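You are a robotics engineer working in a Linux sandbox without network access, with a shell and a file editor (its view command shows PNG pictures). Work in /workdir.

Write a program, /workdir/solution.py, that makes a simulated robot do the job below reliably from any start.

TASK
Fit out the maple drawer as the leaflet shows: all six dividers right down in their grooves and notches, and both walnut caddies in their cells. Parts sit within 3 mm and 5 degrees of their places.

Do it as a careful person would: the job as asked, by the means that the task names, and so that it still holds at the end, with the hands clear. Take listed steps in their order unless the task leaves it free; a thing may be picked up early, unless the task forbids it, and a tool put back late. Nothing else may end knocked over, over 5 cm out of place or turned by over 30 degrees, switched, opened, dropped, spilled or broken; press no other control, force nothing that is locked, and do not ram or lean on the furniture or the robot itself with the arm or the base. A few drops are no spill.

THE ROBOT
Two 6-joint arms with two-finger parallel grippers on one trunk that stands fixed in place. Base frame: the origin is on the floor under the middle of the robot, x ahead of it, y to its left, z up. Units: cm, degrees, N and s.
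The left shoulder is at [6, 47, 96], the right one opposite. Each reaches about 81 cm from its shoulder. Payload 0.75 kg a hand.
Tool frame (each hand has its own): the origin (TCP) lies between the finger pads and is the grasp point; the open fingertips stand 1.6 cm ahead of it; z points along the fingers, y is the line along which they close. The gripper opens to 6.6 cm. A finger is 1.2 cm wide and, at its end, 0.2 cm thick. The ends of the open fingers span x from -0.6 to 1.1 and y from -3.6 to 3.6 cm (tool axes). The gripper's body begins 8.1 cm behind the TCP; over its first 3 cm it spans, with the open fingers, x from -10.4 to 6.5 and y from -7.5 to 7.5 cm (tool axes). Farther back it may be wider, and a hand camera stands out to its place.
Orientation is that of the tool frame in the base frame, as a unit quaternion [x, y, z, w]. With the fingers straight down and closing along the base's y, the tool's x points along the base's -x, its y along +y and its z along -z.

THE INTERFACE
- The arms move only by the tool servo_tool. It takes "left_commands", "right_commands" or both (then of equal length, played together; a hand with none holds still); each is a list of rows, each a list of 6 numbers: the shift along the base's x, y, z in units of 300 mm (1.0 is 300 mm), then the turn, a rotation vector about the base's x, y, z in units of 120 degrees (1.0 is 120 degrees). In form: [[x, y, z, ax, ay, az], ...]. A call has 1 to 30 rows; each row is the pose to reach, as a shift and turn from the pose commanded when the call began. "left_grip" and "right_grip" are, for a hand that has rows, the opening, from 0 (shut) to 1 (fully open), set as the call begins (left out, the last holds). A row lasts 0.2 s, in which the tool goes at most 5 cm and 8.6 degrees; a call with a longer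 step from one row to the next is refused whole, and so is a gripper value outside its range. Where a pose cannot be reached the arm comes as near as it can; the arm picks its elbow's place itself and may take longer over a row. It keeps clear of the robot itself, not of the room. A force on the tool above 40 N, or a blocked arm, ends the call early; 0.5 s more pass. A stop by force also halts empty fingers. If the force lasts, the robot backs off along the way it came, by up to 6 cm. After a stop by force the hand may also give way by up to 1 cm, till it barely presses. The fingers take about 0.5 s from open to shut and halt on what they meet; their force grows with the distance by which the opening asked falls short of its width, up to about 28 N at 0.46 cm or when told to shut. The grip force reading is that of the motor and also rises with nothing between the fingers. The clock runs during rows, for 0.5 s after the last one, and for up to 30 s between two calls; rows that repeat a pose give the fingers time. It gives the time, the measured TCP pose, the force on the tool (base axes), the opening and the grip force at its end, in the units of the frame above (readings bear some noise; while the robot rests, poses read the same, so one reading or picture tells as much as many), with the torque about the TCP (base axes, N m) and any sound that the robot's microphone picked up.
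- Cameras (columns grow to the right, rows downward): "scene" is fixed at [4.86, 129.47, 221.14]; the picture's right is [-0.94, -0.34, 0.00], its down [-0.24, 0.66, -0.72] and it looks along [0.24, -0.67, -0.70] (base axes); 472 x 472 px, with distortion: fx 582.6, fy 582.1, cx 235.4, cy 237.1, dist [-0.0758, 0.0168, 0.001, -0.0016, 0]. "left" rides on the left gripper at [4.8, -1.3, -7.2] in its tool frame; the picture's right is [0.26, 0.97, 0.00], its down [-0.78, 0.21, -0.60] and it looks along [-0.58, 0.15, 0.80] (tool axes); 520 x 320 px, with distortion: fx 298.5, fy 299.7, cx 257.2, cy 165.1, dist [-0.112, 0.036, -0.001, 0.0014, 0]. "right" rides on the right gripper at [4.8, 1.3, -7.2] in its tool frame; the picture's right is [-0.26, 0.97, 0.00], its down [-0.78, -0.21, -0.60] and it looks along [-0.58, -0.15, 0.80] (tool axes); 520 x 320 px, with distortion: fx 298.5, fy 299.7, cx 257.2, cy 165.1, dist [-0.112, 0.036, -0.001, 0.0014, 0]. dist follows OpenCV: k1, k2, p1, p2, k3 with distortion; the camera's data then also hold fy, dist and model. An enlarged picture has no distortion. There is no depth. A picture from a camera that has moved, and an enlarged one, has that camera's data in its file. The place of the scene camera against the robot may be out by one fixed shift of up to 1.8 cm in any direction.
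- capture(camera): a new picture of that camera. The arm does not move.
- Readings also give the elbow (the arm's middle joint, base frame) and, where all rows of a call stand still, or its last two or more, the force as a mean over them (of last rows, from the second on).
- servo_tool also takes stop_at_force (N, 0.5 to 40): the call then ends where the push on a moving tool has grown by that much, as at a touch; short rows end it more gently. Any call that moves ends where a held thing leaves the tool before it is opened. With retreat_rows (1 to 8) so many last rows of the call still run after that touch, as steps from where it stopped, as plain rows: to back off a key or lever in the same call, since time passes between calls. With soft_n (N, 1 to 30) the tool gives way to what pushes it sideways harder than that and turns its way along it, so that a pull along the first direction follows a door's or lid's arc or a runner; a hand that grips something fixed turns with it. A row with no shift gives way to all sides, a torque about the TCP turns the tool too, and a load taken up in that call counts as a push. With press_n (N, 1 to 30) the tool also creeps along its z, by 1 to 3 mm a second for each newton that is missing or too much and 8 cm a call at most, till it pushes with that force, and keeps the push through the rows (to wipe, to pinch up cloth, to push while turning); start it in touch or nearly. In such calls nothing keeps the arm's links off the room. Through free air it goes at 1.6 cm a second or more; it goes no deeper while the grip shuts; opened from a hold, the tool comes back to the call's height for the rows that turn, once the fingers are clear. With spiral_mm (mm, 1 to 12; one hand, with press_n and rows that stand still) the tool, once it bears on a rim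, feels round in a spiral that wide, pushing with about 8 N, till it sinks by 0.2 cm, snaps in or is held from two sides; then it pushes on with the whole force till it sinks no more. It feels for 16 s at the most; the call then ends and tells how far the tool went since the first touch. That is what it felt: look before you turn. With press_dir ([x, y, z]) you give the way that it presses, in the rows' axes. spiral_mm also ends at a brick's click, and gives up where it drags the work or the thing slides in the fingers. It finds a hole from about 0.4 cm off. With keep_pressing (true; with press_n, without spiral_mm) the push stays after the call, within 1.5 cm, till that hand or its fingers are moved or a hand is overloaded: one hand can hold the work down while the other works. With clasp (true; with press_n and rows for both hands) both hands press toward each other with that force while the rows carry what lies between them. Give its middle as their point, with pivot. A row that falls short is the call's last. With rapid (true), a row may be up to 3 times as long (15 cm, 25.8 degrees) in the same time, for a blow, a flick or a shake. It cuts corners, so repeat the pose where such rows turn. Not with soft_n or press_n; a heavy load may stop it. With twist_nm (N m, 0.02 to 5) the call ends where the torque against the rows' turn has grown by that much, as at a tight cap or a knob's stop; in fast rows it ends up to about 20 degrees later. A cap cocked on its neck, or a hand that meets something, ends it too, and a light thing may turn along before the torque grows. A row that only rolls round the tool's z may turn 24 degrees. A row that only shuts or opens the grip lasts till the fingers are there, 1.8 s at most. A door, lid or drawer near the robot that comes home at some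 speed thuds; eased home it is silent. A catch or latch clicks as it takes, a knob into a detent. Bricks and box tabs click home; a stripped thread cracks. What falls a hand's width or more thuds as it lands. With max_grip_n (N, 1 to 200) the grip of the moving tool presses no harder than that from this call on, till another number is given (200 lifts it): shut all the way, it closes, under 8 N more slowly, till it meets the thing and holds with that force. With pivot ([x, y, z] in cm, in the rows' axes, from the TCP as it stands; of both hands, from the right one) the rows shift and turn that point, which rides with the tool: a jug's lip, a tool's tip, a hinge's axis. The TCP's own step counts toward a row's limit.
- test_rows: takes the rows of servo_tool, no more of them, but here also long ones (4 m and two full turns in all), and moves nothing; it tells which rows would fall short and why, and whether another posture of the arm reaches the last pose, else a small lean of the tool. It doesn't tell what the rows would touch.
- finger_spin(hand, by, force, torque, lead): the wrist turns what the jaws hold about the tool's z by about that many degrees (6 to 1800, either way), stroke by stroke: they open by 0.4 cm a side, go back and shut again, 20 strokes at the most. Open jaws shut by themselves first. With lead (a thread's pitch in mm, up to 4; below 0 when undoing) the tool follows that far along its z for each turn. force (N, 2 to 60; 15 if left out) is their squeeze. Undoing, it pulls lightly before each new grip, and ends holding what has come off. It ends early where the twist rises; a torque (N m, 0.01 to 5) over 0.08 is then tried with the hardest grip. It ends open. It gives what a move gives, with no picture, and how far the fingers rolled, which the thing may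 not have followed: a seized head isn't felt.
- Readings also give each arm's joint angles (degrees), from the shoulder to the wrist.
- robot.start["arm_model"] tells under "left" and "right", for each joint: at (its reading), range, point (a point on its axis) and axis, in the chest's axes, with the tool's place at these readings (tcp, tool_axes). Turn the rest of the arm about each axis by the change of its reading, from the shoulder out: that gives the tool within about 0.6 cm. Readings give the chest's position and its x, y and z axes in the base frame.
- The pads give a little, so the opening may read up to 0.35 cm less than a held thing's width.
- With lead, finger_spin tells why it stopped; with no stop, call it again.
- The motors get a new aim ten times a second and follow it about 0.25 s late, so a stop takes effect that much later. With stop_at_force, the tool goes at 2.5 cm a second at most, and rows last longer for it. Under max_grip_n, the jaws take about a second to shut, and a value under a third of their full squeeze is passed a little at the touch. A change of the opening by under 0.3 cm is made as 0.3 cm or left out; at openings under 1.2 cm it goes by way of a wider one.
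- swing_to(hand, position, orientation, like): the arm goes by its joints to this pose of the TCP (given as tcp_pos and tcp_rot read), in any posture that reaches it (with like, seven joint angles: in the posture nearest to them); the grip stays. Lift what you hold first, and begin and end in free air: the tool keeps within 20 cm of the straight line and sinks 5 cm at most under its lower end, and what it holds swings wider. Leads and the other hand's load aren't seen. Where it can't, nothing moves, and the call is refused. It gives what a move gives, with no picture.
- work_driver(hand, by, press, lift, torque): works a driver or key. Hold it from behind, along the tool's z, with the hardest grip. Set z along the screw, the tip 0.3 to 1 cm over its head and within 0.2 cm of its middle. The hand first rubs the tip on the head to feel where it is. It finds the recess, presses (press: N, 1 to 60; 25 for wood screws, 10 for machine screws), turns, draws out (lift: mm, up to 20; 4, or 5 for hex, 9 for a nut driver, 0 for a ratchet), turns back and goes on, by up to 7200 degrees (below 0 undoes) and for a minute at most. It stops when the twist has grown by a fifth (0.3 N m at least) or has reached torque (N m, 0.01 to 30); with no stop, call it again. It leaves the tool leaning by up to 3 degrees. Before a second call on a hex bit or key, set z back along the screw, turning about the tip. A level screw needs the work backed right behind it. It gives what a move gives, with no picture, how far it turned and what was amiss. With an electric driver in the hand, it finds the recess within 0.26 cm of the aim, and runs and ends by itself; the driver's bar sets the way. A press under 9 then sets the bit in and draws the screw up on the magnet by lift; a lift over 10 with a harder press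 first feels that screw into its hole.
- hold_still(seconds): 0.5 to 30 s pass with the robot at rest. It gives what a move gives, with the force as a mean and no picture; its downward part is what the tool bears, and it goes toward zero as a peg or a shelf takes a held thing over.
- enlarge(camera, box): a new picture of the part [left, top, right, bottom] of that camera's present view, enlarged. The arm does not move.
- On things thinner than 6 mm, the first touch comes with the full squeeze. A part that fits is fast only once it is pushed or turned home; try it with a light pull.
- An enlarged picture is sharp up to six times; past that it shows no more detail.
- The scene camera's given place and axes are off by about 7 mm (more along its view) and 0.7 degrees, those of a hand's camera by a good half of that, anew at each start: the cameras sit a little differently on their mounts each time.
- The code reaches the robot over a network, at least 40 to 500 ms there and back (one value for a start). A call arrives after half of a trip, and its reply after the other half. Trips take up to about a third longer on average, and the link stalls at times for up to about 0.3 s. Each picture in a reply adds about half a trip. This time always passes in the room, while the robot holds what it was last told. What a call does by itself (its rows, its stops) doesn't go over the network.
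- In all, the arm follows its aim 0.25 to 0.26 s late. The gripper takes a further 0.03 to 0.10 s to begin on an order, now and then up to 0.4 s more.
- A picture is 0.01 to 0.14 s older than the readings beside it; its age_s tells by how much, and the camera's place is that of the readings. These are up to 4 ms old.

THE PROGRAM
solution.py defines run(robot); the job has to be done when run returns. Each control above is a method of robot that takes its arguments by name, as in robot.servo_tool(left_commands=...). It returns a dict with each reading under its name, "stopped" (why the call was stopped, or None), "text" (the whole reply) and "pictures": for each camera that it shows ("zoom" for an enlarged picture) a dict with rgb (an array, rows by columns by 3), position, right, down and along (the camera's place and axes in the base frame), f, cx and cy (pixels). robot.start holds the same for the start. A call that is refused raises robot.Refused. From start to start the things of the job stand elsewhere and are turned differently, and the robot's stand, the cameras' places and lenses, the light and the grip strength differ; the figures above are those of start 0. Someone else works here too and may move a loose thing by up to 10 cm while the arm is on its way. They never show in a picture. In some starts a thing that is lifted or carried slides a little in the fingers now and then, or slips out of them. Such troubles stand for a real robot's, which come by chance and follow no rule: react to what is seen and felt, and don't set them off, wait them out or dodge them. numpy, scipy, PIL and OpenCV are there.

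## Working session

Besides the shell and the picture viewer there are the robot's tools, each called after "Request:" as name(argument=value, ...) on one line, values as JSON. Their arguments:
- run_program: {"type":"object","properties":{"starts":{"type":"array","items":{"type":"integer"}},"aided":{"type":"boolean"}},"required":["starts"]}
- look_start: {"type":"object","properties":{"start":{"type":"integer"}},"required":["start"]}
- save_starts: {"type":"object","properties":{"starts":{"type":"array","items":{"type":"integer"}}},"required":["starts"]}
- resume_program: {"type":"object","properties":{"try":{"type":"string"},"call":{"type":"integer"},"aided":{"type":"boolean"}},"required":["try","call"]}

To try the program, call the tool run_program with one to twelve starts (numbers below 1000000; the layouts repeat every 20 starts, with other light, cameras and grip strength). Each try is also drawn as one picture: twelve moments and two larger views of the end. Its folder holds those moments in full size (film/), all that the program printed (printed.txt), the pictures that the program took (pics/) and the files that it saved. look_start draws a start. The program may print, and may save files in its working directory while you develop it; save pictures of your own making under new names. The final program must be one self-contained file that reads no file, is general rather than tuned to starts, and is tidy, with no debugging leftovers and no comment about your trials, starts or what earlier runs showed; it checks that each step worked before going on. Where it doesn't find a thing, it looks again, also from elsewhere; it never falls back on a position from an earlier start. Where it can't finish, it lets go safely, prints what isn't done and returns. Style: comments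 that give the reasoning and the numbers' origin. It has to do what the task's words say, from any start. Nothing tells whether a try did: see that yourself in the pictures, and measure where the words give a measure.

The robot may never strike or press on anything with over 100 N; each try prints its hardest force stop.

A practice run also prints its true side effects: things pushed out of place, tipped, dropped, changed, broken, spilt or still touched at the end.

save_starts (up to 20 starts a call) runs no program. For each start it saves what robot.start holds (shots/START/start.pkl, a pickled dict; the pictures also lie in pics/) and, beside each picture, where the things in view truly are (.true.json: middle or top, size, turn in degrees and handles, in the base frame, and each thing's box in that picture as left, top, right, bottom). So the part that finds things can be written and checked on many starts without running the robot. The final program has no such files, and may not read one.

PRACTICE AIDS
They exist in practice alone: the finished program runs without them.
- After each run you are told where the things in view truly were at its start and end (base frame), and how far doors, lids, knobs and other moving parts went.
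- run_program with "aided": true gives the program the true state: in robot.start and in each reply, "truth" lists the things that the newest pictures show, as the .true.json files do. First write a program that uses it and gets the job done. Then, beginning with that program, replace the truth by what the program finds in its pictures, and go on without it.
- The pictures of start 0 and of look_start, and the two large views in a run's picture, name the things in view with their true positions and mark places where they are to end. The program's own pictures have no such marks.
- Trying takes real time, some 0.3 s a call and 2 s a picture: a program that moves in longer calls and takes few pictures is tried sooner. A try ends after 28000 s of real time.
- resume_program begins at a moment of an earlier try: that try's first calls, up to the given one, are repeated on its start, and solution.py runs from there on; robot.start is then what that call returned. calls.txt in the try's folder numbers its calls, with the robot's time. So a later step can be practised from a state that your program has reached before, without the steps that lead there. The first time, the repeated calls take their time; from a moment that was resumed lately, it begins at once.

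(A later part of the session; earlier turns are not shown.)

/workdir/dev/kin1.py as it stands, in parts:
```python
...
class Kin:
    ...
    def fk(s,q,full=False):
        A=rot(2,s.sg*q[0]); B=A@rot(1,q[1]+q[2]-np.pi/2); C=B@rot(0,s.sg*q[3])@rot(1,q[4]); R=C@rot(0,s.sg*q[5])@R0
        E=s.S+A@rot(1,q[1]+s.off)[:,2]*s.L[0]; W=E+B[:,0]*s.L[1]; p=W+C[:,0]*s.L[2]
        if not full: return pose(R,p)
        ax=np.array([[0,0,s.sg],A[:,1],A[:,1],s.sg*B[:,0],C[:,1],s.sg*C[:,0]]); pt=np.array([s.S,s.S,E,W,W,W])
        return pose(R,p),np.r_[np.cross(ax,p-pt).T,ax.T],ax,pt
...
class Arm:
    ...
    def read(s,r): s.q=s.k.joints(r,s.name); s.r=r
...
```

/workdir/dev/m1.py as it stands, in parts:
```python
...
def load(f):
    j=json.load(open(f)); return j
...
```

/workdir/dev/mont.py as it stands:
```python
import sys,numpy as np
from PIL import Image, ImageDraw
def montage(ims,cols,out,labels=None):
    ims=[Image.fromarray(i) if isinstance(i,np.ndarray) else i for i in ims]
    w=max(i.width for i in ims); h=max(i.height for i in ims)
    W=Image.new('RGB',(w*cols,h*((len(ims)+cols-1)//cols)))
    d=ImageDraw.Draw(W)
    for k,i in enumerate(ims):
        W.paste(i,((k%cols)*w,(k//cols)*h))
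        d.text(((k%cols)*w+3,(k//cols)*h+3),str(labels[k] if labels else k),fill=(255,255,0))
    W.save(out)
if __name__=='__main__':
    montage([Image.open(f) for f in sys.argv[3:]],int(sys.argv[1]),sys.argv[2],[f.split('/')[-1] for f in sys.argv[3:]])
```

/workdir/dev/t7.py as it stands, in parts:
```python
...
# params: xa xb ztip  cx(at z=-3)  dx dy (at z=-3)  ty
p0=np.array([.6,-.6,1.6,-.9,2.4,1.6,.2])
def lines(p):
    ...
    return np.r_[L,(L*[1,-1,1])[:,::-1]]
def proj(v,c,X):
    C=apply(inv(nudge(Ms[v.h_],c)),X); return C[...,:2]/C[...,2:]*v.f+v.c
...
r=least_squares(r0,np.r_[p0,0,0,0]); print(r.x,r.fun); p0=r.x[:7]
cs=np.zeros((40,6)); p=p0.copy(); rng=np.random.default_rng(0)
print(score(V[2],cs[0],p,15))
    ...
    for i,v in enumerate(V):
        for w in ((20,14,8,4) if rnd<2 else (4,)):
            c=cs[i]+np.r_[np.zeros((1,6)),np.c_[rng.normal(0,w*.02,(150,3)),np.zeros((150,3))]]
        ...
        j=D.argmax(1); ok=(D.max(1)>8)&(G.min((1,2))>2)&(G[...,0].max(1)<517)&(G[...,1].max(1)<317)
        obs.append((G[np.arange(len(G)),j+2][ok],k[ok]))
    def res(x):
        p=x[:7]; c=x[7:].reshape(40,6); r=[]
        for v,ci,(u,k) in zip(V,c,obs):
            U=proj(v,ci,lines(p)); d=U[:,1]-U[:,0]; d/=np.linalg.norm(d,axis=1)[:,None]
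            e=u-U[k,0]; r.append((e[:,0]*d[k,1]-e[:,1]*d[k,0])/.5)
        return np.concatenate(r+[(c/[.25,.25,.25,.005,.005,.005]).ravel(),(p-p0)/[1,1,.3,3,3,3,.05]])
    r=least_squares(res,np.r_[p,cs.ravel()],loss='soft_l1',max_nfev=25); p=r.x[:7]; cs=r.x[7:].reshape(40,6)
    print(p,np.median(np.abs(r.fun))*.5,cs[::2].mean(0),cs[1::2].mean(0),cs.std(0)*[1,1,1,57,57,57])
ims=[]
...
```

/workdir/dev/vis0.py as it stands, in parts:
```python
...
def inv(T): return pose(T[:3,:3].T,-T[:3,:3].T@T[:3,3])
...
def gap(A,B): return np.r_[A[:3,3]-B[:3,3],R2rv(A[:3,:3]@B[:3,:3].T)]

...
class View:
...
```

View /workdir/pics/m.png

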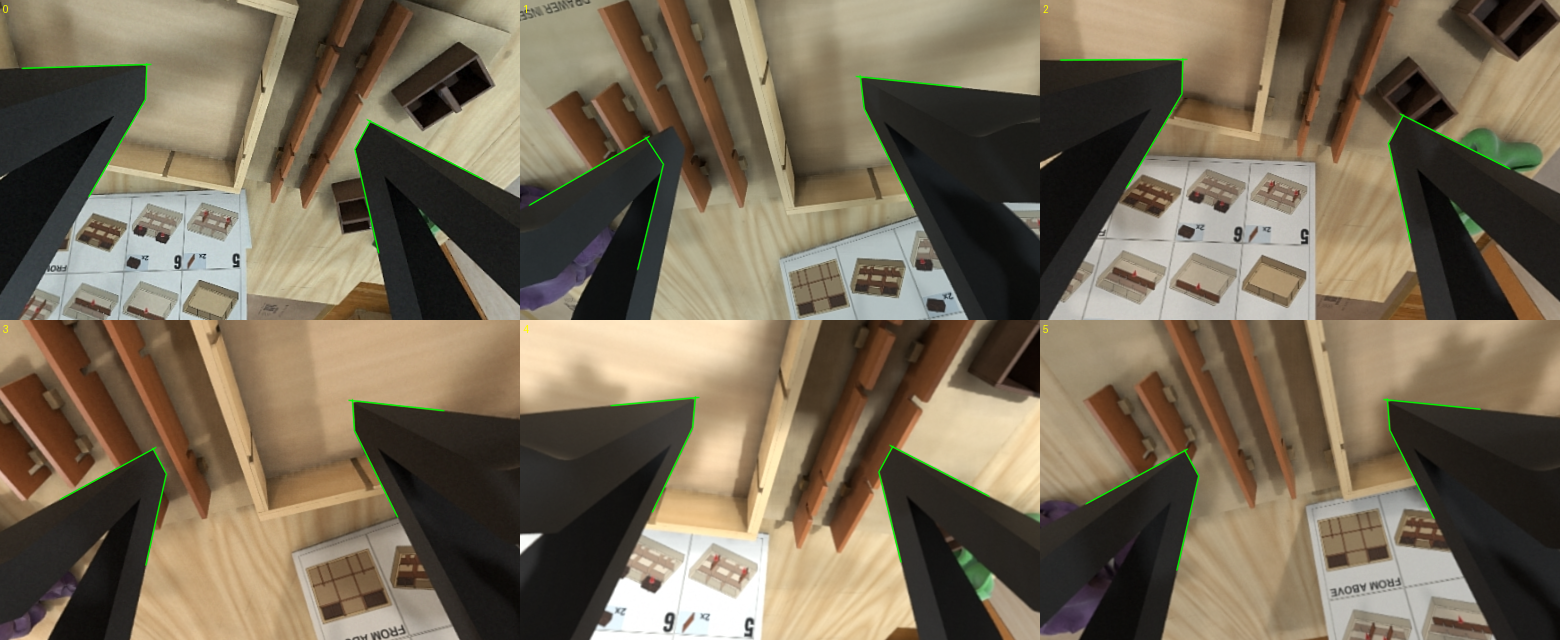

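```bash
cd /workdir/dev; python3 - <<'E'
s=open('t7.py').read()
a=s.index("p0=np.array"); b=s.index("def proj")
s=s[:a]+"""p0=np.array([.95,3.3,1.56,-.1,3.3,1.56,-.69,3.3,1.88,4.1])
def lines(p):
    A=p[:3];B=p[3:6];C=[p[6],p[7],-2];D=[p[8],p[9],-2]
    L=np.array([[D,A],[A,B],[B,C]])
    return np.r_[L,(L*[1,-1,1])[:,::-1]]
"""+s[b:]
a=s.index("def r0"); b=s.index("cs=np.zeros((40,6)); p=")
s=s[:a]+s[b:]
s=s.replace("x[:7]","x[:10]").replace("x[7:]","x[10:]").replace("(p-p0)/[1,1,.3,3,3,3,.05]","(p-p0)/[1,.3,.3,1,.3,.3,3,3,3,3]")
s=s.replace("obs.append((G[np.arange(len(G)),j+2][ok],k[ok]))","""if rnd>1 and (np.abs(s[j+2])<1.5)[ok].sum()<45: ok[:]=False; print('drop',i,end=' ')
        obs.append((G[np.arange(len(G)),j+2][ok],k[ok]))""")
s=s.replace("r=least_squares(res,np.r_[p,cs.ravel()],loss='soft_l1',max_nfev=25)","""r=least_squares(res,np.r_[p,cs.ravel()],loss='linear',max_nfev=12,x_scale=np.r_[[.1]*10,[.1,.1,.1,.005,.005,.005]*40])""").replace("r.append((e[:,0]*d[k,1]-e[:,1]*d[k,0])/.5)","r.append(np.arcsinh((e[:,0]*d[k,1]-e[:,1]*d[k,0])/.5)*.4)")
s=s.replace("np.median(np.abs(r.fun))*.5","np.median(np.abs(r.fun))*.5/.4")
open('t7.py','w').write(s)
E
time python3 t7.py | tail -4
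```

```text
[ 1.28  3.06  0.8   0.37  3.02  0.71 -0.56  3.27  1.85  4.27] 0.1568531013782525 [ 0.05  0.06 -0.09 -0.    0.   -0.  ] [-0.05 -0.05  0.15 -0.   -0.    0.  ] [0.25 0.25 0.45 0.13 0.07 0.18]
[ 1.27  3.08  0.8   0.36  3.04  0.72 -0.56  3.28  1.85  4.26] 0.17095637491844623 [-0.    0.11  0.04 -0.    0.    0.  ] [-0.   -0.06  0.02 -0.   -0.    0.  ] [0.26 0.27 0.47 0.15 0.08 0.24]
drop 1 drop 2 drop 3 drop 4 drop 5 drop 6 drop 7 drop 8 drop 9 drop 10 drop 11 drop 13 drop 14 drop 15 drop 16 drop 17 drop 18 drop 19 drop 20 drop 21 drop 22 drop 23 drop 24 drop 25 drop 26 drop 27 drop 28 drop 29 drop 30 drop 32 drop 33 drop 34 drop 35 drop 36 drop 37 drop 38 drop 39 [ 0.77  3.22  1.56 -0.2   3.18  1.46 -1.38  3.49  1.46  4.87] 0.0007544656654574686 [ 0.   -0.01 -0.02  0.   -0.   -0.  ] [-0.   -0.01  0.03 -0.    0.    0.  ] [0.01 0.06 0.14 0.03 0.01 0.05]
drop 1 drop 2 drop 3 drop 4 drop 5 drop 6 drop 7 drop 8 drop 9 drop 10 drop 11 drop 13 drop 14 drop 15 drop 16 drop 17 drop 18 drop 19 drop 20 drop 21 drop 22 drop 23 drop 24 drop 25 drop 26 drop 27 drop 28 drop 29 drop 30 drop 32 drop 33 drop 34 drop 35 drop 36 drop 37 drop 38 drop 39 [ 0.77  3.22  1.56 -0.19  3.18  1.46 -1.39  3.5   1.47  4.83] 3.2522668706654634e-15 [ 0.   -0.01 -0.02  0.    0.   -0.  ] [-0.   -0.01  0.03 -0.    0.    0.  ] [0.01 0.06 0.14 0.03 0.02 0.05]
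real	0m39.541s
user	0m44.724s
sys	0m0.310s
```

```bash
cd /workdir/dev; sed -i 's/\[1,.3,.3,1,.3,.3,3,3,3,3\]/[1,.3,.005,1,.3,.3,3,3,3,3]/; s/\[ok\].sum()<45/[ok].mean()<.85/; s/p0=np.array(\[.95,3.3,1.56,-.1,3.3,1.56,-.69,3.3,1.88,4.1\])/p0=np.array([.92,3.39,1.6,-.09,3.35,1.52,-.7,3.35,1.75,4.35])/' t7.py; echo "print(cs[:,:3].T)" >> t7.py; time python3 t7.py | tail -10
```

```text
 [-0.   -0.6   0.8  -7.25]
 [ 0.    0.    0.    1.  ]]
-21.575344
[ 0.94  3.34  1.6  -0.03  3.28  1.45 -1.2   3.59  1.68  4.84] 0.16305483768366769 [-0.   -0.05  0.04  0.    0.   -0.  ] [ 0.    0.02  0.04 -0.   -0.    0.  ] [0.27 0.27 0.44 0.16 0.08 0.2 ]
[ 0.93  3.34  1.6  -0.06  3.29  1.47 -1.24  3.6   1.68  4.82] 0.14673684560030467 [-0.02 -0.01  0.08  0.    0.    0.  ] [ 0.02 -0.01 -0.02 -0.   -0.    0.  ] [0.26 0.27 0.4  0.17 0.1  0.22]
drop 0 drop 1 drop 2 drop 3 drop 4 drop 5 drop 6 drop 7 drop 8 drop 9 drop 10 drop 11 drop 12 drop 13 drop 14 drop 15 drop 16 drop 17 drop 18 drop 19 drop 20 drop 21 drop 22 drop 23 drop 24 drop 25 drop 26 drop 27 drop 28 drop 29 drop 30 drop 31 drop 32 drop 33 drop 34 drop 35 drop 36 drop 37 drop 38 drop 39 [ 0.92  3.39  1.6  -0.09  3.35  1.52 -0.7   3.35  1.75  4.35] 2.222614453595284e-17 [ 0. -0.  0. -0. -0.  0.] [ 0.  0. -0.  0.  0. -0.] [0. 0. 0. 0. 0. 0.]
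drop 0 drop 1 drop 2 drop 3 drop 4 drop 5 drop 6 drop 7 drop 8 drop 9 drop 10 drop 11 drop 12 drop 13 drop 14 drop 15 drop 16 drop 17 drop 18 drop 19 drop 20 drop 21 drop 22 drop 23 drop 24 drop 25 drop 26 drop 27 drop 28 drop 29 drop 30 drop 31 drop 32 drop 33 drop 34 drop 35 drop 36 drop 37 drop 38 drop 39 [ 0.92  3.39  1.6  -0.09  3.35  1.52 -0.7   3.35  1.75  4.35] 0.0 [0. 0. 0. 0. 0. 0.] [ 0. -0.  0.  0.  0.  0.] [0. 0. 0. 0. 0. 0.]
[[ 0.  0. -0.  0. -0.  0. -0. -0.  0.  0.  0.  0.  0.  0.  0.  0.  0.  0. -0. -0. -0.  0.  0.  0.  0.  0.  0.  0.  0.  0. -0.  0. -0.  0.  0.  0. -0. -0.  0.  0.]
 [ 0.  0. -0.  0.  0.  0.  0.  0. -0. -0.  0.  0. -0. -0.  0. -0. -0. -0.  0.  0.  0.  0.  0. -0.  0.  0. -0.  0.  0. -0. -0. -0. -0.  0. -0. -0. -0. -0.  0. -0.]
 [-0. -0.  0.  0. -0.  0.  0. -0.  0.  0.  0. -0. -0. -0.  0. -0. -0.  0. -0.  0. -0.  0.  0. -0.  0.  0. -0.  0. -0. -0. -0.  0. -0.  0.  0. -0.  0.  0. -0.  0.]]
real	0m31.034s
user	0m35.745s
sys	0m0.245s
```

```bash
cd /workdir/dev; sed -i 's/if rnd<2 else (4,))/if rnd<2 else ())/' t7.py; time python3 t7.py | tail -5
```

```text
  -0.    0.66  0.36  0.25 -0.17 -0.2   0.03 -0.03]
 [ 0.13  0.13  0.2   0.46  0.33  0.12 -0.45  0.27  0.   -0.4  -0.05 -0.01 -0.35 -0.13  0.   -0.15 -0.19 -0.33  0.18 -0.09  0.19  0.32 -0.06 -0.33  0.1  -0.   -0.    0.72  0.35 -0.29 -0.05 -0.16
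  -0.   -0.08 -0.1  -0.13 -0.19 -0.07  0.16  0.01]
 [-0.05 -0.17  0.72  0.59  0.49  0.01 -0.1   0.19 -0.    0.69  0.35 -0.03 -0.97 -0.29  0.   -0.38 -0.08  0.03 -0.08 -0.21 -0.21 -0.58  0.96 -0.36 -0.05  0.18  0.    0.1   0.31  0.4  -0.48  0.27
   0.   -0.26  0.08 -0.4  -0.23  0.19  0.16  0.29]]
real	0m43.554s
user	0m51.881s
sys	0m0.298s
```

```bash
cd /workdir/dev; sed -i '$ d' t7.py; time python3 t7.py | tail -2
```

```text
drop 8 drop 14 drop 26 drop 32 [ 0.95  3.33  1.6  -0.03  3.28  1.47 -1.22  3.59  1.69  4.82] 0.14378244875879412 [-0.03  0.01  0.04 -0.    0.    0.  ] [ 0.03 -0.01  0.01 -0.   -0.    0.  ] [0.25 0.24 0.37 0.15 0.1  0.22]
drop 8 drop 14 drop 26 drop 32 [ 0.95  3.33  1.6  -0.03  3.28  1.48 -1.23  3.6   1.69  4.82] 0.07749301398241618 [-0.03  0.01  0.04 -0.    0.    0.  ] [ 0.03 -0.01  0.01 -0.   -0.    0.  ] [0.25 0.24 0.37 0.15 0.1  0.22]
real	0m43.221s
user	0m52.762s
sys	0m0.275s
```

```bash
cd /workdir/dev; cat > t8.py <<'E'
from kin1 import *
import json
np.set_printoptions(precision=5,suppress=True,linewidth=200)
D=pickle.load(open('../runs/004_start3/log.pkl','rb'))
L=D['log'] if isinstance(D,dict) else D
n=0
for l in L:
    if l['kind']=='pic' and n<40:
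        p=l['pic']
        if n in(0,5,9): print({k:(v if k!='rgb' else v.shape) for k,v in p.items()},l.get('text','')[:300])
        n+=1
D=pickle.load(open('../runs/006_start3/log.pkl','rb'))
for h in('left','right'):
    k=Kin(D['start'],h); print(k.S,k.L,k.off,k.sg,np.degrees(k.lim).T.round())
    Ms=[inv(k.fk(l['q']))@View(l['pic']).T0 for l in D['log'] if l['kind']=='pic' and l['hand']==h]
    g=np.array([gap(m,Ms[0]) for m in Ms]); print(Ms[0],g.std(0)*[1,1,1,57,57,57])
print([l for l in D['log'] if l['kind']=='move'][3]['r']['text'])
print([l for l in D['log'] if l['kind']=='pic'][3]['truth'][:2])
E
python3 t8.py; cat ../runs/004_start3/calls.txt | grep -i enlarge | head -5
```

```text
{'position': array([ 28.88,  10.74, 107.49]), 'right': array([ 0.4926,  0.8702, -0.01  ]), 'down': array([ 0.7085, -0.3943,  0.5853]), 'along': array([ 0.5055, -0.2954, -0.8108]), 'f': 298.5, 'cx': 257.2, 'cy': 165.1, 'fy': 299.7, 'dist': array([-0.112 ,  0.036 , -0.001 ,  0.0014,  0.    ]), 'model': 'radial', 'age_s': 0.039, 'rgb': (320, 520, 3)} taken
{'position': array([30.74,  3.85, 95.29]), 'right': array([-0.2436,  0.9698,  0.005 ]), 'down': array([0.7805, 0.193 , 0.5947]), 'along': array([ 0.5758,  0.1487, -0.804 ]), 'f': 273.3, 'cx': 258.3, 'cy': 164.1, 'age_s': 0.038, 'rgb': (321, 520, 3)} 0.92 times; it has an f, cx and cy of its own
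{'position': array([40.6 ,  6.54, 95.28]), 'right': array([ 0.8696, -0.4913, -0.0505]), 'down': array([-0.3686, -0.7138,  0.5956]), 'along': array([-0.3287, -0.4993, -0.8017]), 'f': 273.3, 'cx': 258.3, 'cy': 164.1, 'age_s': 0.03, 'rgb': (321, 520, 3)} 0.92 times; it has an f, cx and cy of its own
[ 6. 47. 96.] [np.float64(30.587163974451766), np.float64(30.000839988240326), np.float64(19.975207132843455)] 0.1957961276169522 -1.0 [[-175. -104.    2. -175. -105. -175.]
 [ 175.   70.  178.  175.  126.  175.]]
[[ 0.2561  -0.77549 -0.57709  4.82221]
 [ 0.96665  0.20676  0.15113 -1.27762]
 [ 0.00212 -0.59655  0.80258 -7.23263]
 [ 0.       0.       0.       1.     ]] [0.01759 0.02282 0.01863 0.05829 0.04306 0.03558]
[  6. -47.  96.] [np.float64(30.58957992519675), np.float64(29.99598806507297), np.float64(19.97455130910329)] 0.19611119670074298 1.0 [[-175. -104.    2. -175. -105. -175.]
 [ 175.   70.  178.  175.  126.  175.]]
[[-0.25805 -0.77434 -0.57776  4.84472]
 [ 0.96613 -0.20758 -0.15331  1.30891]
 [-0.00122 -0.59775  0.80168 -7.22924]
 [ 0.       0.       0.       1.     ]] [0.01778 0.01839 0.02404 0.03914 0.03804 0.03694]
time_s: 10.4
left_tcp_pos: [37.94, 13.15, 96.86]
left_tcp_rot: [0.754, 0.642, -0.126, 0.061]
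left_force: [-0.1, -0.6, -1.5]
left_wrist_torque: [0.01, 0.06, 0.03]
left_opening: 6.6
left_gripper_force: 0.1
left_joint angles: [40.1, 18.9, 0.0, 83.5, 16.1, 73.6, -63.1]
left_elbow: [17.72, 37.08, 122.5]
right_tcp_pos: [27.96, -49.81, 104.67]
right_tcp_rot: [0.002, 1.0, 0.0, -0.008]
right_force: [2.0, 0.4, 0.2]
right_wrist_torque: [0.03, -0.02, -0.06]
right_opening: 6.6
right_gripper_force: 0.1
right_joint angles: [-7.2, -25.5, 0.0, 117.4, -0.1, 89.0, -7.0]
right_elbow: [-1.52, -46.09, 125.6]
left joints allow a turn about the tool's z of: [110.0, -230.0]
chest position: [0.0, 0.0, 96.02]
chest axes: [[1.0, 0.0, 0.0], [0.0, 1.0, 0.0], [0.0, 0.0, 1.0]]
[{'name': 'four-notch divider', 'centre': [41.5, 21.0, 77.7], 'size': [31.3, 0.6, 5.0], 'yaw': 0.0, 'tilt': 0, 'foot_top_z': [75.2, 80.2]}, {'name': 'long two-notch divider', 'centre': [41.5, 26.5, 77.7], 'size': [31.3, 0.6, 5.0], 'yaw': 0.0, 'tilt': 0, 'foot_top_z': [75.2, 80.2]}]
5 5.8 s enlarge
8 7.9 s enlarge
11 10.7 s enlarge
14 14.8 s enlarge
17 17.6 s enlarge
```

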